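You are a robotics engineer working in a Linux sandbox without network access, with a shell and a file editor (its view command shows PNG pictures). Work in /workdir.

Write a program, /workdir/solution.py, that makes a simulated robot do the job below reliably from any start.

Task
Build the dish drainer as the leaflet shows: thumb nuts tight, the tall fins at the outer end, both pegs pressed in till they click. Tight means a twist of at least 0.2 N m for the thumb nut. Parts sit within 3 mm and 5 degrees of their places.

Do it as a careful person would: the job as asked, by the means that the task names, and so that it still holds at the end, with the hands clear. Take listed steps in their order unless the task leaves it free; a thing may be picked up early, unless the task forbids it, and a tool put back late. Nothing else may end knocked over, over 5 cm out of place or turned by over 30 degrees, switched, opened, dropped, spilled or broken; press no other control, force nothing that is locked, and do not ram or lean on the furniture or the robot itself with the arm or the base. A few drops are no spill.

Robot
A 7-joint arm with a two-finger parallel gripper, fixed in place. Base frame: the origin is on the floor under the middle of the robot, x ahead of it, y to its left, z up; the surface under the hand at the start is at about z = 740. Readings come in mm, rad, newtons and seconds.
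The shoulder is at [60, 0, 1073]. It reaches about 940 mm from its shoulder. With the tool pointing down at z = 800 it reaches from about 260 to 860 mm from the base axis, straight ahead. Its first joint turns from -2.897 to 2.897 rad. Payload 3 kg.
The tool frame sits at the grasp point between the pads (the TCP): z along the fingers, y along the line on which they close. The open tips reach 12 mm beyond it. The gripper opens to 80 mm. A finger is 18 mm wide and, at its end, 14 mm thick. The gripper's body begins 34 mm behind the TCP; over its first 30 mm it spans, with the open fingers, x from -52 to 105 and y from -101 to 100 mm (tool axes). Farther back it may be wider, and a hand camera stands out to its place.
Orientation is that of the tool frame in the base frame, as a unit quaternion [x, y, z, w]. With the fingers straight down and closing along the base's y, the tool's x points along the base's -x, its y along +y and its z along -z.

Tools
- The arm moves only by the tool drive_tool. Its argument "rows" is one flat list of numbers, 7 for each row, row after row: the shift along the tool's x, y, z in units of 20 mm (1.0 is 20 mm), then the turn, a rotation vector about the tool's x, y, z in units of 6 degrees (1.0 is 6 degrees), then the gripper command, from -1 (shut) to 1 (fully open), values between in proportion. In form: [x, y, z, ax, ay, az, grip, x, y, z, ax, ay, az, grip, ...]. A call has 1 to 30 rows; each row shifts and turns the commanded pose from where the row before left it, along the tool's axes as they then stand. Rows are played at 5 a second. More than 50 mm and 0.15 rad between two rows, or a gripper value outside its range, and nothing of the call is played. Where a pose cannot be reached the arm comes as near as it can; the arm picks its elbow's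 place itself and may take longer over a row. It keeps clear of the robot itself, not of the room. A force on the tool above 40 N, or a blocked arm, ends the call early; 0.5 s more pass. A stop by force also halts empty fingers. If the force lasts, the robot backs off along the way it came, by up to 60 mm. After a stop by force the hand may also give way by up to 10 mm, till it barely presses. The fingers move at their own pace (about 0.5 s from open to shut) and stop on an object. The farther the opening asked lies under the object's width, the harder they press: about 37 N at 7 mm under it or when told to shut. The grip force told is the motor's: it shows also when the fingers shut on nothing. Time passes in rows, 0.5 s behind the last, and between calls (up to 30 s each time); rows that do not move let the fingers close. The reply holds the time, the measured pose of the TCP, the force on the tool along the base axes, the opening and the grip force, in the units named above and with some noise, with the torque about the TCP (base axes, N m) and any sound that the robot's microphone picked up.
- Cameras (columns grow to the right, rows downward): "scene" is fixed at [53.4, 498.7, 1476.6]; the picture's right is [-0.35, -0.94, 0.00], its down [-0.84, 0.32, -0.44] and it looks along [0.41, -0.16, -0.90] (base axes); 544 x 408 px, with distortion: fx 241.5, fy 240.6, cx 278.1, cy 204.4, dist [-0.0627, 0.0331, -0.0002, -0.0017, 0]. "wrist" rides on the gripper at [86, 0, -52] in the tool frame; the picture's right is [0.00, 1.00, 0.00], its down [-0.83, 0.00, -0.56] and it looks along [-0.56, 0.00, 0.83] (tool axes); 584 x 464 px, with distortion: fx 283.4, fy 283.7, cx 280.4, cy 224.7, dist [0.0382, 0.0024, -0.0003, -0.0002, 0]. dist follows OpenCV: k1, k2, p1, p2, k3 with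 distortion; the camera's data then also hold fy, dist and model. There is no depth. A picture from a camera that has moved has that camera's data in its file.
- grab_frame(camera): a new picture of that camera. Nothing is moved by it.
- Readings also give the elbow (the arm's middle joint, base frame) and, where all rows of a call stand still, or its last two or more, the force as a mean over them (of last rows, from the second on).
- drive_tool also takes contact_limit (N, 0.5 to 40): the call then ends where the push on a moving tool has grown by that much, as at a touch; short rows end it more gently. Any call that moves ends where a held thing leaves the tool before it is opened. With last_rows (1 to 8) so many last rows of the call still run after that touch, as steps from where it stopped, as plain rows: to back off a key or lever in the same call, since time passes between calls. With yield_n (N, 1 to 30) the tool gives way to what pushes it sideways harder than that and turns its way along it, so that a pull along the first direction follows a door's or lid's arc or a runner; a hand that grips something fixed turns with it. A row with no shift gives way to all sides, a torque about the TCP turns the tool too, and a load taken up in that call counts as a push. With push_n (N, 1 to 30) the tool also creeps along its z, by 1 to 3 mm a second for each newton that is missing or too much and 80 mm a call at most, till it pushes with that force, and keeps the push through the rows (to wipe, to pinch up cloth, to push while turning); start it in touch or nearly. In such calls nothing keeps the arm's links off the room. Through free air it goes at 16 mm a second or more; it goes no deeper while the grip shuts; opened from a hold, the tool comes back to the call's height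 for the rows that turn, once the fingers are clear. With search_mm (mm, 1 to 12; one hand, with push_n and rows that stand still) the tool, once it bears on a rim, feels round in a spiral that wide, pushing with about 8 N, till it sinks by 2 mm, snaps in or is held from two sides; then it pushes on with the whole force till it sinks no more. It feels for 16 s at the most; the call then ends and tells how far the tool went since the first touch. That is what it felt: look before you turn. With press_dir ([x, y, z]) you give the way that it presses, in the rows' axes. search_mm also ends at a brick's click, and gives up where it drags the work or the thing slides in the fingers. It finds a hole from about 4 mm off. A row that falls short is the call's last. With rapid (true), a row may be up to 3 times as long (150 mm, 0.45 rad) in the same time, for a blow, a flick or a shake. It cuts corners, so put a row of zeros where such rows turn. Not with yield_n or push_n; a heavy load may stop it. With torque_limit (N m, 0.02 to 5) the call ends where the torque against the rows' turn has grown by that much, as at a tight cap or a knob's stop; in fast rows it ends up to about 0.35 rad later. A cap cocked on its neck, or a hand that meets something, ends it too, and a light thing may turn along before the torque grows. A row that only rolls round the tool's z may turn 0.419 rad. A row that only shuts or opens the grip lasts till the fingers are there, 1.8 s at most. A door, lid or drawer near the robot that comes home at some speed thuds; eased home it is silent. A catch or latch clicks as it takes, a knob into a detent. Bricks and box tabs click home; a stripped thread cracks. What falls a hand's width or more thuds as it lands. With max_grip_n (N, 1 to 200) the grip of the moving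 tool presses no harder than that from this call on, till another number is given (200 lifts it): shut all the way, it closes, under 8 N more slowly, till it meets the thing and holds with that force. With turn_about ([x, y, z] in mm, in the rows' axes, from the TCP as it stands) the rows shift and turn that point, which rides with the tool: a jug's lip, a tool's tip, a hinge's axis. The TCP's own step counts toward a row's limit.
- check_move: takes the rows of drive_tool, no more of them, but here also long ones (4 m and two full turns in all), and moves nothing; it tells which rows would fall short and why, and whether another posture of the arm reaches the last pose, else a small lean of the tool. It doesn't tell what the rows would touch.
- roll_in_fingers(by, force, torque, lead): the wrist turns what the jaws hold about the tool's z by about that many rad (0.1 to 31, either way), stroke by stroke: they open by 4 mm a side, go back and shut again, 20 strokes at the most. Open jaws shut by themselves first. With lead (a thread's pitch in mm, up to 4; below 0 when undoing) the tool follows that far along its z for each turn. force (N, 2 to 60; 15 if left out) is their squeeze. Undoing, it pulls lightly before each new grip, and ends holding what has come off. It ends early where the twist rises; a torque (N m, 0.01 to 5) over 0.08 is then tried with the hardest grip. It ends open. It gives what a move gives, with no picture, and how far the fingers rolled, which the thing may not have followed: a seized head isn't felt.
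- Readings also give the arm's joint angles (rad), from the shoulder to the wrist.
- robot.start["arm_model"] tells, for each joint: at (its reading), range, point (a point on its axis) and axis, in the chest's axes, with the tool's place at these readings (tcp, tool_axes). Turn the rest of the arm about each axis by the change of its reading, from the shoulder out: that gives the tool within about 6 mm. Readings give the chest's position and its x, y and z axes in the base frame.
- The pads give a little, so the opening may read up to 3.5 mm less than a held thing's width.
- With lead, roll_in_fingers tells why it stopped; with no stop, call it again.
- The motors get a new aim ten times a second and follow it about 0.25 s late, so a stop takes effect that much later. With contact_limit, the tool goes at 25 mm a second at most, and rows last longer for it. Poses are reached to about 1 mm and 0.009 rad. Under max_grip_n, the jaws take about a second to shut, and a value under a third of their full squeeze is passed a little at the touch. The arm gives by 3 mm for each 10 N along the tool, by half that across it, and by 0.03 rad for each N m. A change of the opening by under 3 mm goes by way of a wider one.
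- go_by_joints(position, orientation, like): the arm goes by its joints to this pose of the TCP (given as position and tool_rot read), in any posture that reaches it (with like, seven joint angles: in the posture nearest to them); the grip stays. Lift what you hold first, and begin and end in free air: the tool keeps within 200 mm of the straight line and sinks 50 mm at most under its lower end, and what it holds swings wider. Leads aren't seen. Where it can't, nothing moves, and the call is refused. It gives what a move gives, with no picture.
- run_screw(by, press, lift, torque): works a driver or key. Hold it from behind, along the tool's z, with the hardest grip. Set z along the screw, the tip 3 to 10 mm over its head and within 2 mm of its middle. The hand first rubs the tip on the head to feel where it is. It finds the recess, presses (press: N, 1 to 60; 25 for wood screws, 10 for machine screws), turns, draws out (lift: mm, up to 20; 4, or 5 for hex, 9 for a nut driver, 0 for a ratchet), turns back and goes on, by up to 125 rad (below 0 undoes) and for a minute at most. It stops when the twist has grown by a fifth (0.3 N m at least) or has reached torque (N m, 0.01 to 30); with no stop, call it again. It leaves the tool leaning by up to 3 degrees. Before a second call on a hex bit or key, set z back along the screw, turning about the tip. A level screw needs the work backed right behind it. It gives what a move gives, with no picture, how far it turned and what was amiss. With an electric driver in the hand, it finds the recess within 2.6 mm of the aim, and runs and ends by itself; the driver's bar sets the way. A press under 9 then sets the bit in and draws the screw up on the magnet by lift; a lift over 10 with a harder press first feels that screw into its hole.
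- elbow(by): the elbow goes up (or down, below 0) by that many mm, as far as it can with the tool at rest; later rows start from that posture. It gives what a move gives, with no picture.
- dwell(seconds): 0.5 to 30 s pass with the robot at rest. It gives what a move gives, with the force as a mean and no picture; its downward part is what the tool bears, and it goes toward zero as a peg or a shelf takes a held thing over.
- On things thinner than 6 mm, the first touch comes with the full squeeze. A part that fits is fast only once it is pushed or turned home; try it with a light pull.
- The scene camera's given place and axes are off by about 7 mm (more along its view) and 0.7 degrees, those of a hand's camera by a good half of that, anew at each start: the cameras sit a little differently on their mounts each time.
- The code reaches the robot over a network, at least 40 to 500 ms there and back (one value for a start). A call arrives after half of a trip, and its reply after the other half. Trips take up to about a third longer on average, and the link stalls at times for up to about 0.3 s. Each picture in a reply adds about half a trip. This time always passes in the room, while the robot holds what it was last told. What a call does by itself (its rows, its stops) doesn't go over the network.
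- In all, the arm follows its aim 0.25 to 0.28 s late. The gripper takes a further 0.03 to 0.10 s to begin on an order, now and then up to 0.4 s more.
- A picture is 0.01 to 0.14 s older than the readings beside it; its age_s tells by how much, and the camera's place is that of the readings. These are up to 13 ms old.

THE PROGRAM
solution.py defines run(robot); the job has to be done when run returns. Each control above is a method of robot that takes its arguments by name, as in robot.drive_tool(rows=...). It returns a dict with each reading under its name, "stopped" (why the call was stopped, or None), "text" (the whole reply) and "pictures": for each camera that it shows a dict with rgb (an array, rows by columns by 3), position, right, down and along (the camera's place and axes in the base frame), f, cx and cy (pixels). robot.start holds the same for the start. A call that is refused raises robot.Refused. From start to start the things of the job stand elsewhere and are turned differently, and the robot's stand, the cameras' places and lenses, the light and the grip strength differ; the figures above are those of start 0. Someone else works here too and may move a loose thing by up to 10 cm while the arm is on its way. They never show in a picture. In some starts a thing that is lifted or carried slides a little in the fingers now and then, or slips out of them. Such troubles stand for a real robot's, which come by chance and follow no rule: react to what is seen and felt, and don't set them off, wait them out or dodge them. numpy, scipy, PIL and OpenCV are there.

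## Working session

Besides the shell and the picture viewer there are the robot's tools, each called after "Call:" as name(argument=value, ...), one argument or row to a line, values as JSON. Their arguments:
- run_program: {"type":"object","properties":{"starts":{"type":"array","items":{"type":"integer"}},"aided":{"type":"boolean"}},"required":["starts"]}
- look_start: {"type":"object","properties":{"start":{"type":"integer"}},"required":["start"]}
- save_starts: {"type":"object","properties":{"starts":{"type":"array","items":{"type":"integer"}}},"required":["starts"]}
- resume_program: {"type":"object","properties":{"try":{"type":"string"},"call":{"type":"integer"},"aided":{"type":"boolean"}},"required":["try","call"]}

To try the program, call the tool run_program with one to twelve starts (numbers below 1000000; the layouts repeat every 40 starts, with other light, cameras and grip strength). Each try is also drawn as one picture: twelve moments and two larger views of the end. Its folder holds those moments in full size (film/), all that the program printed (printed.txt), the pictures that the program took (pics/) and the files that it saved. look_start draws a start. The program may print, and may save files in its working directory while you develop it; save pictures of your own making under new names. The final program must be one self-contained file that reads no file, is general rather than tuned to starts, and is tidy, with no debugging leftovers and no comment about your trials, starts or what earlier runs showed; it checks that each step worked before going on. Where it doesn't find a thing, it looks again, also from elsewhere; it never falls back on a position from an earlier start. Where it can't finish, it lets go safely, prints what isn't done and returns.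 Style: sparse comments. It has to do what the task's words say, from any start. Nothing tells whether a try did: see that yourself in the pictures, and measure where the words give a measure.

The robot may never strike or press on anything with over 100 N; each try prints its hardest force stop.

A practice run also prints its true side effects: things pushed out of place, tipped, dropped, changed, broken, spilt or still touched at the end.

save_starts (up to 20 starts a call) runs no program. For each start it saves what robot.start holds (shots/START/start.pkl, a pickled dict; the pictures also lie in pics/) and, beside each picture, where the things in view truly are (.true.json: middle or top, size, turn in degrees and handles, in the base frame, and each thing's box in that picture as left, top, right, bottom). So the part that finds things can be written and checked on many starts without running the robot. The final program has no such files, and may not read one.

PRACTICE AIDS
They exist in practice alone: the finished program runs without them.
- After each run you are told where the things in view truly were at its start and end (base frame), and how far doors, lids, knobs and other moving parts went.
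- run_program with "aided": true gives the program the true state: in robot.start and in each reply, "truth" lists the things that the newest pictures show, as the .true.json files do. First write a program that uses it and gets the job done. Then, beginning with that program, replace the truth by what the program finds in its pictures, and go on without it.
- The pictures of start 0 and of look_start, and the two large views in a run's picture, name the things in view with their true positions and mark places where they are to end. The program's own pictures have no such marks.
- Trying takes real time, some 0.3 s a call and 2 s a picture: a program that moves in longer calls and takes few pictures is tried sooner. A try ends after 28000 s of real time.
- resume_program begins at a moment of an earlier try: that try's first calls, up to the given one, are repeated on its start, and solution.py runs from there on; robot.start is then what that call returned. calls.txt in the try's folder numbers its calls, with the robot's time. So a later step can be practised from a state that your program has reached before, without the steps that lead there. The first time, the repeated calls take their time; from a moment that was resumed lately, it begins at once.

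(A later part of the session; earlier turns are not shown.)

```bash
cd /workdir; cat src/e_later.py src/f_arm.py
```

```text
class Clues:
    """The edges and the colours in some pictures that the known parts do not account for."""

    def __init__(self, scene, views, colours):
        self.views, self.cameras, self.maps = views, [], []
        for view in views:
            camera, free = inv(view.tool @ scene.mount), view.free(scene.mount)
            edges, fresh = free.copy(), {colour: np.ones_like(free) for colour in colours}
            for part in scene.parts:
                for pixel in scene.outline(part, view)[1]:
                    cv2.circle(edges, tuple(map(round, pixel)), 3, 0, -1)
                skin = carry(camera, part.skin)
                hull = view.pixels(skin[view.covers(skin)]).astype(np.int32)
                for colour in colours:
                    if len(hull) and (part.shape.colour == colour or part.kind == 'leaflet'):
                        cv2.fillConvexPoly(fresh[colour], cv2.convexHull(hull), 0.7)
            shades = [(scene.shade(view.rgb, colour) * fresh[colour] - 0.5) * free for colour in colours]
            self.maps.append(np.dstack([view.field * edges[..., None], *shades]).astype(np.float32))
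            self.cameras.append(camera.astype(np.float32))

    def match(self, poses, marks, blur):
        """How well the marks of a part fit in each of the poses."""
        points, tangents, layers = np.float32(marks[:, :3].T), np.float32(marks[:, 3:6].T), marks[:, 6]
        painted, merit = np.flatnonzero(layers), np.zeros(len(poses))
        for view, camera, image in zip(self.views, self.cameras, self.maps):
            image = cv2.GaussianBlur(image, (0, 0), blur)
            image[..., :2] *= np.hypot(blur, 1.8) / 2
            for first in range(0, len(poses), 2000):
                local = camera @ np.float32(poses[first:first + 2000])
                at, way = local[:, :3, :3] @ points + local[:, :3, 3:], local[:, :3, :3] @ tangents
                found = sample(image, view.pixels(at.transpose(0, 2, 1)))
                dx, dy = (way[:, i] - at[:, i] * way[:, 2] / np.maximum(at[:, 2], 1) for i in (0, 1))
                edge = found[..., 0] * (dy * dy - dx * dx) - found[..., 1] * 2 * dx * dy
                edge = np.minimum(edge / (dx * dx + dy * dy + 0.1), 0.8)[:, layers == 0]
                colour = found[:, painted, layers[painted].astype(int)]
                merit[first:first + 2000] += edge.mean(1) + 0.5 * colour.mean(1)
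        return merit / len(self.views)


def marks_of(shape, rest, colours, random):
    """Points that show from above, each with the direction of its edge or the layer of its colour."""
    eye = carry(inv(rest), 5000 * UP)
    groups = [(*shape.edges(eye), 0, 44)]
    for layer, colour in enumerate(colours, 2):
        points = shape.skin[shape.paint == colour]
        groups.append((points, 0 * points, layer, 14))
    marks = []
    for points, tangents, layer, count in groups:
        seen = ~shape.hides(points + 1.5 * unit(eye), eye, -0.3) & (abs(tangents @ rest[2, :3]) < 0.9)
        marks.append(random.permutation(np.c_[points, tangents, np.full(len(points), layer)][seen])[:count])
    return np.vstack(marks)


def twists(sixes):
    poses = np.tile(np.eye(4), (len(sixes), 1, 1))
    poses[:, :3, :3] = Rotation.from_rotvec(sixes[:, 3:], degrees=True).as_matrix()
    poses[:, :3, 3] = sixes[:, :3]
    return poses


def scatter(scene, shape, rest, centre, reach, random):
    """Random poses around the centre in which a part lies on the table or on other things."""
    count = int(np.clip(3 * reach ** 2, 12000, 120000))
    lean = random.normal(0, 18, (count, 2)) * (random.random((count, 1)) < 0.6)
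    place = centre[:2] + random.uniform(-reach, reach, (count, 2))
    poses = (twists(np.c_[place, np.zeros((count, 3)), random.uniform(0, 360, count)])
             @ twists(np.c_[np.zeros((count, 3)), lean, np.zeros(count)]) @ rest)
    ground = np.full((400, 400), scene.table)

    def cells(points):
        return tuple(np.moveaxis(((points[..., :2] - centre[:2]) / 5 + 200).astype(int).clip(0, 399), -1, 0))

    for part in scene.parts:
        np.maximum.at(ground, cells(part.skin), part.skin[:, 2])
    points = random.permutation(shape.skin)[:40] @ poses[:, :3, :3].transpose(0, 2, 1) + poses[:, None, :3, 3]
    lifts = np.sort(ground[cells(points)] - points[..., 2], axis=1)
    poses[:, 2, 3] += lifts[np.arange(count), random.choice([-1, -1, -3, -10], count)].clip(
        scene.table - points[..., 2].min(1))
    return poses


def unlike(poses, merit, shape, count):
    """The best poses, at most one of each bunch of similar ones."""
    order = np.argsort(-merit)[:50 * count]
    middles = poses[order, :3, :3] @ shape.middle + poses[order, :3, 3]
    keys = np.c_[middles[:, :2] / 16, 1.4 * poses[order, :3, 2]].round()
    return poses[order[np.sort(np.unique(keys, axis=0, return_index=True)[1])[:count]]]


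def climb(clues, poses, shape, marks, random):
    """Improves each pose by ever smaller random changes; returns the poses and their merits."""
    middle = frame(*shape.middle)
    levers = [norm(np.cross(marks[:, :3] - middle[:3, 3], axis), axis=1).mean() for axis in np.eye(3)]
    scale = np.r_[1, 1, 1, np.minimum(np.degrees(1 / np.array(levers)), 3)]
    for size in np.geomspace(5, 0.7, 16):
        changes = random.normal(0, size, (len(poses), 28, 6)) * (random.random((len(poses), 28, 6)) < 0.5)
        changes[:, 0] = 0
        moves = middle @ twists(changes.reshape(-1, 6) * scale) @ inv(middle)
        trials = np.repeat(poses, 28, axis=0) @ moves
        merit = clues.match(trials, marks, size).reshape(-1, 28)
        poses = trials[28 * np.arange(len(poses)) + merit.argmax(1)]
    return poses, merit.max(1)


def straighten(scene, part):
    """Levels a part that all but lies flat, and turns a round one so that its y axis is level."""
    axis = part.pose[:3, 2]
    if part.kind in ROUND:
        level = unit(cross(UP, axis + 1e-6))
        part.pose = rigid(np.c_[cross(level, axis), level, axis], part.pose[:3, 3])
    up = part.pose[2, :3] * (abs(part.pose[2, :3]) == abs(part.pose[2, :3]).max())
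    up = part.pose[:3, :3] @ unit(up)
    pivot = frame(*part.middle)
    pose = pivot @ twist(np.r_[0, 0, 0, unit(cross(up, UP)) * angle(up, UP)]) @ inv(pivot) @ part.pose
    skin = carry(pose, part.shape.skin)
    if norm(skin - part.skin, axis=1).max() < 1.8:
        height = skin[:, 2].min() - scene.table
        part.pose = shifted(pose, -height * (height < 2.5) * UP)


def spot_fallen(scene, views, kind, centre, reach):
    """The best match for a part that may lie anyhow, and how well it is seen."""
    shape, random = SHAPES[kind], np.random.default_rng(len(views) + reach)
    colours = sorted(set(shape.paint) - {'any'})
    clues = Clues(scene, views, colours)
    best, most = (None, 0.0), 0.0
    for pitch, roll in RESTS[kind]:
        if min(pitch, roll) < 0:
            continue
        rest = resting(kind, pitch, roll)
        marks = marks_of(shape, rest, colours, random)
        poses = scatter(scene, shape, rest, centre, reach, random)
        poses = unlike(poses, clues.match(poses, marks, 5.0), shape, 100)
        for pose in unlike(*climb(clues, poses, shape, marks, random), shape, 5):
            part = Part(kind, pose)
            scene.fit(part, views, frame(*part.middle), (4, 4, 4, 6, 6, 6), (5, 4, 3, 2, 2))
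            if part.skin[:, 2].min() < scene.table - 4 or scene.overlaps(part):
                continue
            if kind == 'holder' and scene.is_reversed(part, views):
                part.pose = part.pose @ frame(z=82, roll=180)
            likeness = scene.likeness(part, views)
            merit = likeness * (0.3 + clues.match(part.pose[None], marks, 1.5)[0])
            note('   guess', kind, pitch, roll, part.middle.round(), part.pose[2, :3].round(2) * 10, '%.2f %.2f' % (likeness, merit)) if 'V' in globals() else 0  #dbg
            if merit > most:
                best, most = (part, likeness), merit
    if best[0]:
        straighten(scene, best[0])
        note('  fallen', kind, best[0].middle.round(), 'up', best[0].pose[2, :3].round(2) * 10, '%.2f %.2f' % (best[1], most))  #dbg
    return best


# The least and the most of the arm's stretch, the wrist's bend and the last joint's turn.
ARM_LIMITS = np.array([(215.0, -30.0, -113.0), (716.0, 173.0, 200.0)])
ARM_MARGINS = np.array([(10.0, 5.0, 13.0), (5.0, 8.0, 25.0)])


def to_polar(tool):
    """Azimuth, radius, height, turn of the wrist, and the tool's lean on two axes."""
    out = tool[:3, 3] - SHOULDER
    axes = (frame(yaw=-heading(out)) @ tool @ HAND_DOWN)[:3, :3]
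    lean = np.cross(UP, axes[:, 2])
    lean *= angle(UP, axes[:, 2]) / max(norm(lean), 1e-9)
    turn = heading(Rotation.from_rotvec(-lean, degrees=True).apply(axes[:, 0]))
    return np.array([heading(out), norm(out[:2]), tool[2, 3], (turn + 135) % 360 - 135, *lean[:2]])


def from_polar(azimuth, radius, height, turn, side=0.0, inward=0.0):
    return (frame(*SHOULDER[:2], yaw=azimuth) @ twist([radius, 0, height, side, inward, 0])
            @ frame(yaw=turn) @ HAND_DOWN)


def posture(tool, margin=1.0):
    """The elbow, the two wrist joints and the last joint's turn for this pose; None if out of reach."""
    fingers = tool[:3, 2]
    hub = tool[:3, 3] - 207 * fingers - SHOULDER
    left = unit(cross(UP, hub))
    out = unit(cross(fingers, left))
    for _ in range(3):
        wrist = hub - 88 * out
        span, left = np.clip(norm(wrist), 200, 718), unit(cross(UP, wrist))
        along = (326.6 ** 2 - 392.8 ** 2 + span ** 2) / (2 * span)
        elbow = unit(wrist) * along + cross(unit(wrist), left) * np.sqrt(326.6 ** 2 - along ** 2)
        forearm = unit(wrist - elbow + 0.215 * cross(left, wrist - elbow))
        hinge = cross(forearm, fingers)
        hinge = hinge * (1 if hinge @ left > -0.25 * norm(hinge) else -1) + 0.1 * left
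        out = unit(cross(fingers, hinge))
    bend = np.degrees(np.arctan2(forearm @ out, forearm @ fingers))
    turn = np.degrees(np.arctan2(-tool[:3, 0] @ cross(out, fingers), -tool[:3, 0] @ out))
    state = np.array([norm(wrist), bend, (turn + 135) % 360 - 135])
    if (state < ARM_LIMITS[0] + margin * ARM_MARGINS[0]).any() or (state > ARM_LIMITS[1] - margin * ARM_MARGINS[1]).any():
        return None
    return SHOULDER + elbow, SHOULDER + wrist, SHOULDER + hub, state[2]


def unwound(tool):
    """The polar form of a pose, with the turn counted the way the last joint goes."""
    polar, joints = to_polar(tool), posture(tool, -1.0)
    if joints:
        polar[3] += 360 * round((joints[3] - polar[3]) / 360)
    return polar


class Arm:
    """Moves the tool through poses given in the frame in which the pictures are measured."""

    def __init__(self, robot):
        self.robot, self.heard = robot, ''
        self.read(robot.start)
        self.see(robot.start)
        self.aim, self.doubt, self.opening = self.pose, 1.0, self.width

    def read(self, reply):
        self.reading = rigid(Rotation.from_quat(reply['tool_rot']).as_matrix(), reply['position'])
        self.force, self.torque = np.array(reply['force']), np.array(reply['torque'])
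        self.width, self.stopped, self.elbow = reply['grip_width'], reply.get('stopped'), reply['elbow']
        self.heard += str(reply.get('heard') or '')

    def see(self, reply):
        view = View(reply['pictures']['wrist'], self.width)
        self.bias = view.tool[:3, 3] - self.reading[:3, 3]
        return view

    def look(self):
        return self.see(self.robot.grab_frame(camera='wrist'))

    @property
    def pose(self):
        return shifted(self.reading, self.bias)

    def play(self, rows, **options):
        grip = float(np.clip(self.opening / 40 - 1, -1, 1))
        for first in range(0, len(rows), 30):
            flat = [float(value) for row in rows[first:first + 30] for value in (*row, grip)]
            self.read(self.robot.drive_tool(rows=flat, **options))
            if self.stopped and "row's line" in self.stopped:
                self.aim = shifted(self.aim, UP * (self.pose[2, 3] - self.aim[2, 3]))
                return False
            if self.stopped or 'push_n' in options:
                self.aim, self.doubt = self.pose, 12.0
                return not self.stopped
        # Each stop scatters a little, so the commanded pose is estimated from several of them.
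        steps = 20 * norm(np.array(rows)[:, :3], axis=1)
        self.doubt += (0.003 * steps.sum()) ** 2 + 0.02
        if steps.any() and norm(self.force) < 2.5:
            gain = self.doubt / (self.doubt + 0.36 + (0.035 * steps.max()) ** 2)
            error = np.clip(untwist(inv(self.aim) @ self.pose), -4 - self.doubt, 4 + self.doubt)
            self.aim = self.aim @ twist(error * np.repeat([gain, 0.15], 3))
            self.doubt *= 1 - gain
        return True

    def go(self, *poses, step=45.0, turn=8.0, still=0, **options):
        """Goes through the poses in straight lines; False if the move was stopped."""
        rows = []
        for pose in poses:
            way = untwist(inv(self.aim) @ pose)
            count = int(max(1, np.ceil(norm(way[:3]) / step), np.ceil(norm(way[3:]) / turn)))
            for i in range(count):
                shift = Rotation.from_rotvec(-way[3:] * i / count, degrees=True).apply(way[:3])
                rows.append(np.r_[shift / 20, way[3:] / 6] / count)
            self.aim = pose
        return self.play(rows + [np.zeros(6)] * still, **options)

    def rise(self, by, **options):
        return self.go(shifted(self.aim, by * UP), **options)

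    def roll(self, by, step, sink=0.0, **options):
        count = int(np.ceil(abs(by) / step)) or 1
        self.aim = self.aim @ frame(z=sink, yaw=by)
        row = np.array([0, 0, sink / 20, 0, 0, by / 6]) / count
        return self.play([row] * count, **options)

    def raise_elbow(self):
        """The elbow drifts sideways in time, which costs reach; this brings it back on top."""
        joints = posture(self.pose, -3.0)
        sag = joints[0][2] - self.elbow[2] if joints else 0.0
        if sag > 25:
            before = self.pose  #dbg
            with contextlib.suppress(self.robot.Refused):
                self.read(self.robot.elbow(by=float(sag)))
            note('  elbow %.0f -> %.0f' % (sag, joints[0][2] - self.elbow[2]), untwist(inv(before) @ self.pose).round(1), self.stopped)  #dbg
            self.doubt += 1

    def jaws(self, opening, squeeze=200):
        self.opening = opening
        self.play([np.zeros(6)], max_grip_n=squeeze)


def looking_at(point, bearing, slant, distance):
    """The pose of the tool from which the camera sees the point, clear of the fingers."""
    tool = frame(yaw=bearing, pitch=34 - slant) @ HAND_DOWN
    camera = tool @ CAMERA_MOUNT
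    return shifted(tool, point - distance * (camera[:3, 2] - 0.15 * camera[:3, 1]) - camera[:3, 3])
```

```bash
cd /workdir; cat src/g_plan.py; cat tmp/mc.py
```

```text
HEADROOM = 140.0


def gap(points, boxes):
    """The least distance between the points and the boxes; negative if a point is inside."""
    low, high = boxes.min((0, 1)) - 30, boxes.max((0, 1)) + 30
    for axis in (2, 0, 1):
        points = points[(points[:, axis] > low[axis]) & (points[:, axis] < high[axis])]
    out = abs(points[:, None] - boxes.mean(1)) - (boxes[:, 1] - boxes[:, 0]) / 2
    return (norm(np.maximum(out, 0), axis=2) + np.minimum(out.max(2), 0)).min(initial=30.0)


def lowest(pose, boxes):
    return pose[2, 3] + (boxes * pose[2, :3]).min(1).sum(1).min()


def finger_boxes(opening):
    return np.array([[(-9, side * opening / 2, -36), (9, side * (opening / 2 + 14), 12)] for side in (1, -1)])


def finger_gap(points, opening):
    sideways = abs(points[:, 1]) + FLARE * np.clip(points[:, 2] + 6, -25, 0)
    return gap(np.c_[points[:, 0], sideways, points[:, 2]], finger_boxes(opening)[:1])


def standoff(scene, tool):
    """The pose from which the tool comes in along its own axis."""
    return tool @ frame(z=-np.clip(scene.table + HEADROOM - tool[2, 3], 64, 125))


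class Room:
    """The free space around the known parts, leaving out the one that is handled."""

    def __init__(self, scene, without=None):
        self.scene, self.table, self.without = scene, scene.table, without
        self.cloud = np.vstack([np.zeros((0, 3))]
                               + [part.skin for part in scene.parts if part is not without])
        self.cloud = self.cloud[self.cloud[:, 2] > scene.table + 2]
        self.tall = cKDTree(self.cloud[self.cloud[:, 2] > scene.table + 60])
        self.cells = {}

    def around(self, tool):
        middle = tool[:3, 3] - 90 * tool[:3, 2]
        cell = tuple(np.round(middle / 40))
        if cell not in self.cells:
            self.cells[cell] = self.cloud[norm(self.cloud - 40 * np.array(cell), axis=1) < 230]
        return self.cells[cell]

    def gaps(self, tool, opening, load=None, margin=1.0):
        """The room left to the fingers and the load, and to the rest of the hand and the arm."""
        near = lowest(tool, finger_boxes(opening)) - self.table + 2
        far = lowest(tool, BODY_BOXES) - self.table
        joints = posture(tool, margin) if min(near, far) > 0 else None
        if joints is None:
            return -99.0, -99.0
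        points = carry(inv(tool), self.around(tool))
        near = min(near, finger_gap(points, opening))
        if load is not None:
            pose, box = tool @ load[0], np.array([[load[1].low, load[1].high]])
            near = min(near, gap(carry(inv(pose), self.cloud), box), lowest(pose, box) - self.table)
        elbow, wrist, hub, _ = joints
        links = np.array([hub, wrist, 0.8 * wrist + 0.2 * elbow, 0.6 * wrist + 0.4 * elbow])
        arm = min(self.tall.query(links, distance_upper_bound=110)[0].min(), links[:, 2].min() - self.table)
        return near, min(far, gap(points, BODY_BOXES), arm - 70)

    def crowding(self, tool, opening):
        """A cost for the lack of room on the way in to this pose, and for an awkward wrist."""
        cost = 0.0
        for pose in (tool, standoff(self.scene, tool), tool @ frame(z=-40), tool @ frame(z=-16)):
            fingers, body = self.gaps(pose, opening)
            if fingers < 0.3 or body < 3:
                return np.inf
            cost = max(cost, 6 * ramp(fingers, 5, 0) ** 2 + 6 * ramp(body, 22, 0) ** 2)
        return cost + abs(to_polar(tool)[3] - 20) / 400 + angle(tool[:3, 2], -UP) / 25

    def route(self, start, goal, opening, load=None):
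        """Poses that swing round the robot, as low as the things on the way allow."""
        a, b = unwound(start), unwound(goal)
        level = max(a[2], b[2], self.table + (HEADROOM + 12 if load is None else 0))
        stride, swing = (42, 7.5) if load is None else (26, 6)
        best, most = None, -np.inf
        for extra, radius in sorted(itertools.product(range(0, 351, 25), (900, 680, 560, 440)),
                                    key=lambda way: way[0] - way[1] / 4):
            stops = [a, a.copy(), b.copy(), b]
            for stop in stops[1:3]:
                stop[1:3] = min(stop[1], radius), level + extra
            poses = []
            for p, q in zip(stops, stops[1:]):
                length = norm((q - p)[:3] * (np.radians(max(p[1], q[1])), 1, 1))
                turn = norm((q - p)[3:] + (q - p)[0] * np.eye(3)[0])
                count = int(np.ceil(max(length / stride, turn / swing)))
                poses += [from_polar(*(p + (q - p) * (i + 1) / count)) for i in range(count)]
            spare = np.inf
            for pose in poses:
                near = min(norm(pose[:3, 3] - end[:3, 3]) for end in (start, goal))
                spare = min(spare, min(self.gaps(pose, opening, load, 0.0)) - min(20, 2 + near / 4))
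                if spare <= most:
                    break
            if spare >= 0:
                return poses or [goal]
            if spare > most:
                best, most = poses, spare
        return best if most > -15 else None

    def sweep(self, tool):
        """A range through which the upright hand may turn here, as wide as there is room for."""
        turns = np.arange(-90.0, 171.0, 5.0)
        room = np.array([self.gaps(from_polar(*to_polar(tool)[:3], turn), 34)[1] for turn in turns])
        for margin, enough in ((18, 120), (14, 90), (10, 55), (7, 35), (4, 15)):
            ends = np.flatnonzero(np.diff(np.r_[False, room > margin, False])).reshape(-1, 2)
            low, high = max(turns[ends - (0, 1)], key=np.ptp, default=(0, 0))
            if high - low >= enough:
                spare = max(0, high - low - 180) / 2
                return low + spare, high - spare
        raise Failed('there is no room to turn a nut')


class Grip:
    """A way to hold a part. The tool may come in askew: the closing fingers then turn the part."""

    def __init__(self, pose, approach, width, opening, cost):
        self.pose, self.approach = pose, approach
        self.width, self.opening, self.cost = width, opening, cost


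def pinches(kind):
    """Each spot to grip by: the part's rest, the place, heading and width, and the ways to come in.

    A way is the play of the fingers, and the angles by which they lean and are turned.
    """
    def leaning(play, slant):
        return [(play, slant, 0), (play, -slant, 0)]

    square, flat = [(14, 0, 0), (6, 0, 0)], resting(kind, 90)
    plate = leaning(8, 6) + leaning(22, 18) + leaning(30, 33)
    if kind == 'rail':
        return [(resting(kind, 0, roll), (x, 0, 0), 0, 22 if roll == 90 else 20, square + leaning(16, 20))
                for roll in (0, 90, 180) for x in (0, 27, -27, 54, -54, 84, -84)]
    if kind == 'nut':
        return [(resting(kind, pitch), (x, 0, 0), 0, 24.5, square) for pitch in (0, 90, 180) for x in (0, 5, -5)]
    if kind in FIN_HEIGHTS:
        height = FIN_HEIGHTS[kind]
        edge = [(frame(), (0, y, height - 3 * (height > 80) - y * y / 270), 90, 10,
                 [(8, 0, 0), (3.5, 0, 0)] + plate + leaning(40, 45)) for y in (0, 25, -25, 48, -48)]
        foot = [(flat, (0.5 - height / 2, 0, 0), 0, 68.4, [(7.6, 0, 0)] + leaning(9, 12))]
        return edge + foot + [(flat, (0, 0, 0), 90, height, [(14, 0, 0)] + leaning(17, 25))] * (height < 70)
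    if kind == 'holder':
        wall = [(16, 0, 0), (24, 0, 26), (24, 0, -26)] + leaning(24, 15) + leaning(30, 25)
        return ([(resting(kind, pitch), (x, 0, z), 0, 58, [(18, 0, 0), (8, 0, 0)] + leaning(21, 10))
                 for pitch, z in ((0, 70), (90, 88), (180, 70)) for x in (0, 25, -25)]
                + [(frame(), (48.5, y, z), 90, 3, wall) for y, z in ((0, 74), (8, 77), (-8, 77))]
                + [(frame(), (x, 27.5, 76), 0, 3, wall) for x in (27, -27)]
                + [(resting(kind, 0, 90), (x, -37, 28), 90, 3, wall[:1]) for x in (48.5, -48.5)])
    if kind == 'divider':
        return [(frame(), (0, 0, 94), 90, 5, square + plate)] + [
            (flat, (x, 0, 0), 0, 50, square + leaning(18, 20)) for x in (43, 0)]
    return [(frame(), (0, 0, 112), 0, 16.8, square + leaning(20, 20)),
            (flat, (50, 0, 0), 0, 16.8, square)] + [(flat, (x, 0, 0), 0, 15, square) for x in (30, 0, -30)]


@functools.lru_cache(None)
def grips(kind):
    skin, found = SHAPES[kind].skin, []
    for (rest, (x, y, z), yaw, width, ways), back, pitch in itertools.product(
            pinches(kind), (0, 180), (0, 12, -12, 24, -24, 36, -36, 48, -48)):
        ground = 3.0 if np.ptp(skin @ rest[2, :3]) > 12 else 1.2
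        tips = 12 * np.cos(np.radians(pitch)) + 9 * np.sin(np.radians(abs(pitch)))
        spot, tool = inv(rest) @ frame(x, y, max(z, ground + tips), yaw + back), frame(pitch=pitch) @ HAND_DOWN
        for rank, (play, slant, turn) in enumerate(ways):
            approach = spot @ frame(yaw=turn) @ tool @ frame(roll=slant)
            cost = abs(pitch) / 9 + np.hypot(x, y) / 20 + abs(slant + turn) / 4 + 1.5 * (rank > 0)
            body = min(gap(carry(inv(pose), skin), BODY_BOXES) for pose in (spot @ tool, approach))
            if body > 4 and finger_gap(carry(inv(approach), skin), width + play) > 0.3:
                found.append(Grip(spot @ tool, approach, width, width + play, cost))
    return found


class Stop:
    """A pose, on another part or in the room, in which a held part may be let go."""

    def __init__(self, base, pose, engage=0.0, cost=0.0, rest=None, lean=0.0):
        self.base, self.pose, self.engage, self.cost, self.lean = base, pose, engage, cost, lean
        self.rest = pose if rest is None else rest
        self.final = base is not None and base.kind == 'slab'

    def place(self, pose):
        return pose if self.base is None else self.base.pose @ pose


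def seat_stops(slab, kind, seat):
    """Ways to reach a seat, by the lean of the part and the height at which sliding in ends."""
    ways = {'nut': [(0, 5.7)], 'peg': [(0, 5.4)], 'divider': [(0, 0), (0, 10)],
            'short fin': [(0, 0), (3, 0.5), (5, 1.5), (7, 3), (9, 4), (11, 4)]}.get(kind, [(0, 0)])
    return [Stop(slab, seat @ frame(z=16 + height, pitch=lean) @ frame(z=-16) @ twin,
                 ENGAGE[kind] - height, rank, seat, lean)
            for rank, (lean, height) in enumerate(ways) for twin in twins(kind)]


def rim_stops(holder, kind):
    """A fin that is held by its foot can be stood up across the holder's rim."""
    return [Stop(holder, frame(x, 0, 82) @ twin) for x in (-34, 34) for twin in twins(kind)]


def free_patches(room):
    """A few roomy points on the table, within easy reach."""
    grid = np.array([from_polar(azimuth, radius, 0, 0)[:2, 3]
                     for azimuth in range(-60, 121, 2) for radius in range(320, 700, 15)])
    inside = np.array([cv2.pointPolygonTest(room.scene.border, tuple(point), True) for point in grid])
    space, headroom = (cKDTree(cloud[:, :2]).query(grid)[0] for cloud in (room.cloud, room.tall.data))
    merit = np.minimum(space, 60) + 0.3 * np.minimum(headroom, 220) + np.minimum(inside, 50)
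    merit[(inside < 10) | (space < 25)] = 0
    for _ in range(5):
        if merit.max() > 0:
            best = grid[merit.argmax()]
            merit[norm(grid - best, axis=1) < 100] = 0
            yield best


def relay_stops(room, kind):
    """Where a part can be set down to be taken with another grip."""
    scene, stops = room.scene, []
    for stand, (fitting, x, z) in itertools.product(scene.of('stand'), STAND_SLOTS):
        if kind == fitting:
            stops += [Stop(stand, frame(x, 0, z) @ twin, 12 if kind == 'peg' else 18) for twin in twins(kind)]
    for holder in scene.loose('holder'):
        if kind in FIN_HEIGHTS and holder.pose[2, 2] > 0.999:
            stops += rim_stops(holder, kind)
    for patch, (pitch, roll) in itertools.product(free_patches(room), RESTS[kind]):
        if kind in ('peg', 'divider') and not pitch:
            continue
        # A nut is too low to be turned a full quarter in one grip, and is left to tip the rest.
        for yaw, short in itertools.product(range(0, 360, 30), (0, 17, -17) if kind == 'nut' else (0,)):
            place = frame(*patch, scene.table, yaw)
            stops.append(Stop(None, place @ resting(kind, pitch + short, roll), 0, abs(short) / 4,
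                              place @ resting(kind, pitch, roll) if short else None))
    free, others = [], {}
    for stop in stops:
        if stop.base not in others:
            others[stop.base] = cKDTree(np.vstack(
                [part.skin for part in scene.parts if part not in (stop.base, room.without)]))
        skin = carry(stop.place(stop.pose), SHAPES[kind].skin[::5])
        if others[stop.base].query(skin, distance_upper_bound=9)[0].min() > 9:
            free.append(stop)
    return free


class Planner:
    """Chooses the grips, and the relays between them, that bring a part to one of its last stops."""

    def __init__(self, scene, part, last_stops):
        self.room, self.kind, self.known = Room(scene, part), part.kind, {}
        self.last_stops = sorted(last_stops, key=lambda stop: stop.cost)
        self.grips = sorted(grips(part.kind), key=lambda grip: grip.cost)

    def remember(self, key, compute):
            self.known[key] = compute()

    def crowding(self, tool, opening):
        if tool[2, 2] > 0.01 or abs(tool[2, 1]) > 0.6:
            return np.inf
        key = (*np.round(tool[:3].ravel(), 2) + 0.0, opening)
        return self.remember(key, lambda: self.room.crowding(tool, opening))

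    def can_grip(self, pose):
        return any(self.crowding(pose @ twin @ grip.approach, grip.opening) < np.inf
                   for grip in self.grips for twin in twins(self.kind))

    def best_grip(self, pose, relays):
        """The least cost of going on from a pose with so many relays, the grip, and the pose to grip."""
        best, poses = (np.inf, None, None), [pose @ twin for twin in twins(self.kind)]
        for grip in self.grips:
            if grip.cost + 14 * relays >= best[0]:
                break
            if self.known.get((grip, relays)) == np.inf:
                continue
            for twin in poses:
                cost = grip.cost + self.crowding(twin @ grip.approach, grip.opening)
                if cost + 14 * relays < best[0]:
                    cost += self.remember((grip, relays), lambda: self.best_stop(grip.pose, grip, relays)[0])
                    best = min(best, (cost, grip, twin), key=lambda way: way[0])
        return best

    def onward(self, relays):
        """The relay stops from which the part can go on, the least costly first."""
        stops = self.remember('stops', lambda: relay_stops(self.room, self.kind))
        costs = [stop.cost + self.remember((stop.place(stop.rest).tobytes(), relays), lambda: self.best_grip(
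            stop.place(stop.rest), relays)[0]) for stop in stops]
        return sorted((way for way in zip(costs, stops) if way[0] < np.inf), key=lambda way: way[0])

    def best_stop(self, hold, grip, relays):
        """The least cost of going on with the part in the hand, and where to take it."""
        if relays:
            ways = self.remember(relays, lambda: self.onward(relays - 1))
        else:
            ways = [(stop.cost, stop) for stop in self.last_stops]
        best = np.inf, None
        for cost, stop in ways:
            if cost + 3 * relays >= best[0]:
                break
            cost += self.crowding(stop.place(stop.pose) @ hold, release(self.kind, grip, stop))
            best = min(best, (cost, stop), key=lambda way: way[0])
        return best


def release(kind, grip, stop):
    """How far the fingers open at a stop."""
    return min(grip.opening, grip.width + (3.5 if kind in FIN_HEIGHTS and stop.final else 9))


def press_spot(room, part, shift):
    """A pose in which the shut fingers touch the part's top and have room for the shift, if any."""
    skin = part.skin
    spots = part.middle[:2] + np.vstack([(0, 0), ring(0, 0, 14, 6), ring(0, 0, 30, 10)])
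    for spot, turn in itertools.product(spots, (20, 65, -25, 110, -70, 155, 0, 45, -45, 90)):
        distances = norm(skin[:, :2] - spot, axis=1)
        if distances.min() < 4:
            tool = from_polar(*to_polar(frame(*spot))[:2], skin[distances < 13, 2].max() + 12, turn)
            if all(room.crowding(shifted(tool, share * shift), 0) < np.inf for share in spaced(0, 1, 0.25)):
                return tool
    return None


def plan_drag(scene, part):
    """Where to press on a part, and the shift that takes it to the most room."""
    room, skin = Room(scene, part), part.skin
    solid, plan = cKDTree(room.cloud), cKDTree(room.cloud[:, :2])
    shifts = []
    for bearing in range(0, 360, 15):
        contacts = np.sum(solid.query(skin[::4])[0] < 3)
        for length in range(10, 121, 10):
            shift = frame(yaw=bearing)[:3, 0] * length
            if np.sum(solid.query(skin[::4] + shift)[0] < 3) > contacts + 0.02 * len(skin[::4]):
                break
            middle = part.middle + shift
            space = min(plan.query((skin[::4] + shift)[:, :2])[0].min(), 30)
            outside = min(0, cv2.pointPolygonTest(scene.border, tuple(middle[:2]), True))
            far = max(0, abs(norm((middle - SHOULDER)[:2]) - 520) - 160)
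            shifts.append((space + (outside - far) / 3 - length / 20, shift))
    for _, shift in sorted(shifts, key=lambda way: -way[0]):
        tool = press_spot(room, part, shift)
        if tool is not None:
            return tool, shift
    raise Setback(f'no way was found to pick up the {part.kind}')
import os; os.environ['QUIET']='1'
__name__='x'; exec(open('/workdir/tmp/ov.py').read())
L=pickle.load(open('/workdir/tmp/layouts.pkl','rb'))
def make(seed):
    rng=np.random.default_rng(seed); sc=Scene()
    sc.parts=[Part(k,p) for k,p in L[seed%40]]; slab=sc.of('slab')[0]; sc.table=slab.pose[2,3]-17
    out=unit((slab.middle-SHOULDER)*(1,1,0))*rng.uniform(-25,25)
    for p in sc.parts: p.pose=shifted(p.pose,out)
    groups=[[t]+sc.load_of(t) for t in sc.of('rack')+sc.of('stand')]+[[p] for p in sc.parts if p.kind in('holder','rail','nut')]
    big=rng.integers(len(groups))
    for i,g in enumerate(groups):
        others=cKDTree(np.vstack([p.skin[::2,:2] for p in sc.parts if p not in g]))
        for _ in range(30):
            d=rng.normal(0,25,2) if i!=big else frame(yaw=rng.uniform(0,360))[:2,0]*rng.uniform(40,100)
            yaw=rng.uniform(0,360) if g[0].kind=='holder' else rng.normal(0,10)
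            m=frame(*(g[0].middle[:2]+d),0,yaw)@frame(*-g[0].middle[:2])
            r=norm((carry(m,g[0].middle)-SHOULDER)[:2])
            if 280<r<{'holder':900,'nut':850,'rack':790,'stand':790,'rail':760}[g[0].kind] and others.query(carry(m,np.vstack([p.skin[::2] for p in g]))[:,:2])[0].min()>16:
                for p in g: p.pose=m@p.pose
                break
    sc.border=cv2.convexHull(np.float32(np.vstack([part.skin[:, :2] for part in sc.parts])))
    return sc,slab
def trial(seed):
    sc,slab=make(seed); res=[]; t=time.time()
    for kind,seat in STEPS:
        parts=sc.loose(kind); Ps=[Planner(sc,p,seat_stops(slab,kind,seat)) for p in parts]
        for relays in range(3):
            c,g,pose,part,P=min([(*P.best_grip(p.pose,relays),p,P) for p,P in zip(parts,Ps)],key=lambda o:o[0])
            if g: break
        if not g: res.append('NOWAY %s r%.0f cangrip %s'%(kind,to_polar(frame(*part.middle))[1],P.can_grip(part.pose)))
        elif relays: res.append('%s relays %d'%(kind,relays))
        if g:
            tool=pose@g.approach; st=P.best_stop(g.pose,g,relays)[1]; goal=shifted(st.place(st.pose)@g.pose,(st.engage+28)*UP)
            if not Room(sc).route(from_polar(40,500,1000,0),standoff(sc,tool),max(g.opening,56)): res.append('NOROUTE in '+kind)
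            if not Room(sc,part).route(shifted(pose@g.pose,58*UP),goal,g.width,(inv(g.pose),part.shape)): res.append('NOROUTE '+kind)
        part.pose,part.seat=slab.pose@seat,seat
        if kind=='nut':
            try:
                lo,hi=Room(sc,part).sweep(from_polar(*to_polar(part.pose@frame(z=16)@HAND_DOWN)[:3],0))
                if hi-lo<50: res.append('sweep %d'%(hi-lo))
            except Failed: res.append('NOSWEEP')
    return res,time.time()-t
if sys.argv[1:] and sys.argv[1]!='lib':
    for seed in range(int(sys.argv[1]),int(sys.argv[2])):
        res,t=trial(seed); print(seed,'%.0fs'%t,'; '.join(res),flush=True)
```

```bash
cd /workdir; sed -n 1,340p src/h_job.py
```

```text
STEPS = ([('rail', frame(RAIL_MIDDLE, y)) for y in RAIL_SIDES]
         + [('nut', frame(x, y, RAIL_HEIGHT)) for x, y in STUDS]
         + [('tall fin', frame(RAIL_MIDDLE + x, 0, 1.5)) for x in NOTCHES[:3]]
         + [('short fin', frame(RAIL_MIDDLE + x, 0, 1.5)) for x in NOTCHES[3:]]
         + [('holder', frame(*FRAME)), ('divider', frame(*FRAME, 3.3))]
         + [('peg', frame(x, y, -12)) for x, y in SOCKETS])
THREAD_PITCH = 1.0
SNUG, FIRM, TIGHT = 0.1, 0.36, 0.24
TAPS = np.array([frame(yaw=137.5 * i)[:3, 0] * 0.6 * np.sqrt(i) for i in range(1, 13)])
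ROCKING = np.array([(0, 0), (-1.5, 0), (1.5, 0), (0, 3), (0, -3), (-1, 2), (1, -2), (0, 0)])


class Scout:
    """Travelling and looking: keeps the scene up to date."""

    def __init__(self, robot):
        self.arm, self.scene = Arm(robot), Scene()
        self.slab = self.held = self.grip = self.in_hand = None
        self.last_seen, self.counts, self.slab_lost = {}, collections.Counter(), False

    def travel(self, goal):
        arm, load = self.arm, self.held and (self.in_hand, self.held.shape)
        arm.raise_elbow()
        for _ in range(3):
            poses = Room(self.scene, self.held).route(arm.aim, goal, max(arm.opening, arm.width), load)
            if poses:
                break
            note('  WARN no route', to_polar(arm.aim).round(), to_polar(goal).round())  #dbg
            self.back_off()
        else:
            raise Setback('there is no free way')
        arrived = arm.go(*poses, step=49, turn=8.5, still=1)
        self.check_hold()
        if not arrived or norm((arm.pose - goal)[:3, 3]) > 12:
            note('  travel', arm.stopped, (arm.pose - goal)[:3, 3])  #dbg
            self.back_off()
            raise Setback('the arm was stopped on its way')

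    def back_off(self):
        arm = self.arm
        arm.aim = arm.pose
        if arm.aim[2, 3] < self.scene.table + 300:
            arm.rise(30, step=15, contact_limit=15)

    def check_hold(self):
        arm = self.arm
        if self.held and (arm.width < 0.3 * self.grip.width or 'left the tool' in (arm.stopped or '')):
            part, self.held = self.held, None
            note('  LOST', arm.pose[:3, 3], arm.stopped, arm.heard)  #dbg
            part.pose = arm.pose @ self.in_hand
            self.forget(part)
            arm.aim = arm.pose
            arm.rise(max(20, self.scene.table + HEADROOM + 12 - arm.pose[2, 3]), step=20)
            raise Setback(f'the {part.kind} slipped out of the fingers')

    def forget(self, part):
        self.scene.parts.remove(part)
        self.last_seen[part.kind] = np.r_[part.middle[:2], self.scene.table + 20]

    def look(self):
        view = self.arm.look()
        if self.held:
            self.held.pose = view.carried[self.held] = view.tool @ self.in_hand
        return view

    def look_from(self, poses, count=9):
        views, room = [], Room(self.scene, self.held)
        if not self.held:
            self.arm.opening = 80
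        for pose in poses:
            if len(views) < count and min(room.gaps(pose, 80)) > 20:
                with contextlib.suppress(Setback):
                    self.travel(pose)
                    views.append(self.look())
        return views

    def look_over(self, point, distance=310):
        ways = ((-55, 30), (0, 12), (55, 30), (0, 48), (25, 52), (-25, 52), (110, 30))
        return self.look_from([looking_at(point, heading(point - SHOULDER) + turn, slant, distance + further)
                               for further in (0, 70) for turn, slant in ways], 3)

    def survey(self):
        scene, views, start = self.scene, [], to_polar(self.arm.aim)
        self.arm.go(from_polar(*start[:3], np.clip(start[3], -80, 150)))
        bearings = sorted(range(-45, 100, 28), reverse=bool(start[0] > 25))
        for radius, lean in ((440, 10), (520, -5), (380, 0)):
            views += self.look_from([from_polar(b, radius, 1090, 0, 0, lean) for b in bearings])
            if views:
                scene.balance(views)
                self.slab = spot_slab(scene, views)
            if self.slab:
                break
            bearings.reverse()
        else:
            raise Failed('the slab was not found')
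        scene.parts = [self.slab]
        leaflet = spot_leaflet(scene, views, self.slab)
        scene.parts.append(leaflet)
        top = self.slab.pose[:3, 3]
        for ways in (((-70, 29, 280), (0, 6, 270), (0, 52, 270), (70, 29, 280)),
                     ((100, 25, 320), (35, 45, 300), (-35, 15, 300), (-100, 25, 320))):
            views += self.look_from([looking_at(top, heading(top - SHOULDER) + turn, *way)
                                     for turn, *way in ways])
            if calibrate(scene, self.slab, views) > 0.75:
                break
        else:
            raise Failed('the slab could not be measured')
        scene.settle(leaflet, views)
        note('mount', untwist(inv(CAMERA_MOUNT) @ scene.mount), 'table', scene.table, len(views))  #dbg
        take_stock(scene, views, top, 620)
        self.find_all()
        scene.border = cv2.convexHull(np.float32(np.vstack([part.skin[:, :2] for part in scene.parts])))

    def forget_what_is_gone(self, views, target=None):
        """Drops the loose things that are no longer in their places; tells if there were any."""
        scene, wary = self.scene, self.counts['alarms'] < 2
        gone = [part for part in (scene.parts if wary or target is None else [target])
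                if part.kind in ENGAGE and part.seat is None and part is not self.held
                and is_gone(scene, part, views, wary and part is target)]
        for tray in scene.of('rack') + scene.of('stand'):
            load = scene.load_of(tray)
            if set(load) & set(gone):
                gone = list(dict.fromkeys(gone + load + [tray]))
        for part in gone:
            note('  GONE', part.kind, part.middle)  #dbg
            self.forget(part)
        return bool(gone)

    def find_fallen(self, kind, views, place, enough):
        """Searches the pictures for a part that may lie anyhow, and makes sure from close by."""
        scene = self.scene
        guess, likeness = spot_fallen(scene, views, kind, place, 190)
        if likeness < LIKE:
            return False
        scene.parts.append(guess)
        close = self.look_over(guess.middle, 190 + 0.3 * norm(guess.shape.high - guess.shape.low))
        scene.parts.remove(guess)
        part, likeness = spot_fallen(scene, close or views, kind, guess.middle, 40)
        if likeness > enough:
            part.stray = True
            scene.parts.append(part)
        return likeness > enough

    def find(self, kind):
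        """Looks from ever more places for a missing thing, first where it was last seen."""
        scene, middle = self.scene, to_polar(self.slab.pose)[0]
        places = [from_polar(middle + turn, radius, scene.table, 0)[:3, 3] for radius, turn in
                  ((700, 25), (700, 0), (720, -25), (680, -45), (400, -40), (350, 0), (400, 40), (650, 50))]
        last = self.last_seen.get(kind)
        if last is not None:
            places = [last] + sorted(places, key=lambda place: norm(place - last))
        for enough, place in itertools.product((0.7, 0.55), places):
            self.counts['searches'] += 1
            views = self.look_over(place, (280, 310, 340)[self.counts['searches'] % 3])
            count = len(scene.of(kind))
            if not views:
                continue
            fallen = last is not None and kind in ENGAGE
            if fallen:
                self.measure(self.slab, *scene.best_views(self.slab, views, 1))
            found = fallen and self.find_fallen(kind, views, place, enough)
            changed = self.forget_what_is_gone(views)
            if changed or not fallen:
                take_stock(scene, views, place, 280)
            if found or changed or len(scene.of(kind)) > count:
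                return
        raise Failed(f'a {kind} was not found')

    def find_all(self):
        """Finds what is missing; the rack is looked at anew if the fins in it do not add up."""
        scene = self.scene
        for _ in range(25):
            missing = list(filter(scene.lacks, STOCK))
            if not missing:
                return
            surplus = any(len(scene.of(kind)) > STOCK[kind] for kind in FIN_HEIGHTS)
            if missing[0] in FIN_HEIGHTS and (surplus or missing[0] not in self.last_seen):
                rack, = scene.of('rack')
                note('  WARN recount')  #dbg
                for part in scene.load_of(rack) + [rack]:
                    self.forget(part)
            else:
                self.find(missing[0])
        raise Failed('the parts could not be told apart')

    def measure(self, base, view):
        """Corrects the pose of the slab or another base; False if it had to be looked for elsewhere."""
        scene, before, play = self.scene, base.pose, 1 if base is self.slab else 5
        scene.fit(base, [view], before, play * np.array([0.4, 0.4, 0.02, 0.01, 0.01, 0.15]))
        share, count = scene.support(base, [view])
        note('  ' + base.kind, untwist(inv(before) @ base.pose).round(1)[[0, 1, 5]], '%.2f %d' % (share, count))  #dbg
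        self.follow_slab()
        if count <= 30 or share > (0.6 if base is self.slab else 0.25):
            return True
        if base is not self.slab:
            self.forget(base)
            raise Setback(f'the {base.kind} has been moved')
        self.relocate_slab()
        return False

    def follow_slab(self):
        for part in self.scene.parts:
            if part.seat is not None:
                part.pose = self.slab.pose @ part.seat

    def relocate_slab(self):
        scene, slab = self.scene, self.slab
        views = self.look_over(slab.middle + 30 * UP, 380)
        others, scene.parts = scene.parts, []
        rough = spot_slab(scene, views)
        scene.parts = others
        trials = [(0.54, slab.pose)]
        for pose in [slab.pose] + ([rough.pose] if rough else []):
            for span, turn in ((12, 4), (2, 1)):
                slab.pose = pose
                self.follow_slab()
                likeness, pose = scene.settle(slab, views, span, turn), slab.pose
            trials.append((likeness, pose))
        likeness, slab.pose = max(trials, key=lambda trial: trial[0])
        self.follow_slab()
        note('  WARN slab relocated', slab.middle, '%.2f' % likeness)  #dbg
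        self.slab_lost = likeness < 0.55
        if self.slab_lost:
            raise (Setback if self.held else Failed)('the slab was lost')


class Hand(Scout):
    """Picking parts up and setting them down."""

    def aim_at(self, part, grip):
        """Measures the part afresh, and returns the pose of the tool for the grip."""
        view = self.look()
        before = part.pose  #dbg
        if self.forget_what_is_gone([view], part):
            self.counts['alarms'] += 1
            self.arm.go(standoff(self.scene, part.pose @ grip.approach), step=15)
            raise Setback('something has been moved')
        self.scene.refine(part, [view])
        note('  seen %.2f' % self.scene.likeness(part, [view]), untwist(inv(before) @ part.pose).round(1))  #dbg
        return part.pose @ grip.approach

    def pick(self, part, grip):
        arm, tool = self.arm, part.pose @ grip.approach
        note('pick', part.kind, part.middle, 'w', grip.width, 'at', grip.pose[:3, 3].round(), 'tool', to_polar(tool)[3:].round(), 'cost %.0f' % grip.cost)  #dbg
        arm.opening = max(grip.opening, 56)
        try:
            self.travel(standoff(self.scene, tool))
        except Setback:
            grip.cost += 6
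            raise
        tool = self.aim_at(part, grip)
        arm.opening = grip.opening
        if arm.go(tool @ frame(z=-36), step=5, still=1, contact_limit=8):
            tool = self.aim_at(part, grip)
            arm.go(tool @ frame(z=-32), tool, step=4, contact_limit=6)
        arrived = norm((arm.pose - tool)[:3, 3]) < 3
        if arrived:
            arm.jaws(0)
        note('  width', arm.width, arm.force, untwist(inv(tool) @ arm.pose).round(1), arm.stopped)  #dbg
        # A part that leans on something may stand askew in the fingers until it is lifted.
        most = grip.opening - 2 if part.stray else grip.width + 1.9
        if arrived and max(1, grip.width - 2.9) < arm.width < most:
            offset = untwist(inv(arm.pose) @ tool) * (1, 0, 1, 0, 1, 0)
            self.held, self.grip, self.in_hand = part, grip, twist(offset) @ inv(grip.pose)
            wary = {'contact_limit': 4 if part.kind in ROUND else 10} if part.stray else {}
            free = arm.rise(28, step=7, **wary)
            self.check_hold()
            free = free and arm.force[2] > -3.5 and arm.rise(30, step=15)
            self.check_hold()
            note('  lifted', free, arm.width, arm.force) if part.stray else 0  #dbg
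            if free and abs(arm.width - grip.width + 0.5) < 2.4:
                return
            arm.go(tool, step=4, contact_limit=8)
        self.let_go(grip.opening)
        self.forget(part)
        self.counts['misses'] += 1
        grip.cost += 3
        raise Setback(f'the {part.kind} could not be picked up')

    def press_along(self, tool, shifts, force=5):
        """Presses the shut fingers on what is under them at this pose, and slides them on."""
        arm = self.arm
        arm.opening = 56
        self.travel(standoff(self.scene, tool))
        arm.jaws(0, 10)
        arm.go(tool @ frame(z=-20), step=12)
        arm.go(tool @ frame(z=8), step=2, contact_limit=3)
        note('  touch', (arm.pose - tool)[:3, 3], arm.force)  #dbg
        arm.go(*[shifted(arm.aim, shift) for shift in shifts], step=min(4.2, 1 + norm(shifts[0]) / 8), push_n=force)
        note('  dragged', (arm.pose - tool)[:3, 3], arm.force, arm.stopped)  #dbg
        arm.rise(70, step=10)

    def drag(self, part):
        """Draws a part that cannot be gripped into the open."""
        self.counts['misses'] = 0
        tool, shift = plan_drag(self.scene, part)
        note('drag', part.kind, part.middle.round(), 'at', tool[:3, 3].round(), 'by', shift.round())  #dbg
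        self.press_along(tool, [shift])
        part.pose = shifted(part.pose, shift)
        self.forget(part)

    def nudge(self, part):
        """Presses a peg home, or draws a fin that has stuck upright and rocks it down."""
        shifts = np.zeros((8, 3))
        if part.kind in FIN_HEIGHTS:
            upright = (19 - FIN_HEIGHTS[part.kind]) * part.pose[:3, 2] * (1, 1, 0)
            shifts = upright + ROCKING @ self.slab.pose[:3, :2].T
        tool = press_spot(Room(self.scene, part), part, shifts[0])
        note('  WARN nudge', part.kind, shifts[0], tool is not None)  #dbg
        if tool is None:
            raise Setback(f'there is no room to press on the {part.kind}')
        self.press_along(tool, shifts, 20 if part.kind == 'peg' else 5)

    def let_go(self, opening, stop=None):
        arm = self.arm
        arm.jaws(opening)
        self.held = None
        if stop and stop.lean:
            # A fin that went in leaning can stick so; the finger tips brush it upright.
            pivot = rigid(stop.base.pose[:3, :3], arm.aim[:3, 3] + 30 * UP)
            arm.go(pivot @ frame(pitch=0.75 * stop.lean) @ inv(pivot) @ arm.aim, turn=1.5, contact_limit=8)
        arm.go(arm.aim @ frame(z=-24), step=6)
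        arm.go(arm.aim @ frame(z=-40), step=20, still=2)

    def tool_for(self, stop, height=0.0):
        return shifted(stop.place(stop.pose) @ inv(self.in_hand), height * UP)

    def height_over(self, stop):
        return self.arm.pose[2, 3] - self.tool_for(stop)[2, 3]

    def is_down(self, stop):
        self.check_hold()
        note('  down', (self.arm.pose - self.tool_for(stop))[:3, 3].round(1), self.arm.force, (self.arm.stopped or '')[8:40])  #dbg
        slack = 15.0 if stop.base is None else 2.0 if self.held.kind == 'nut' else 3.5
        return self.height_over(stop) < slack

    def lower(self, stop):
        self.arm.rise(-self.height_over(stop) - 2.5, step=2 if stop.engage > 8 else 1.2, contact_limit=5)
```

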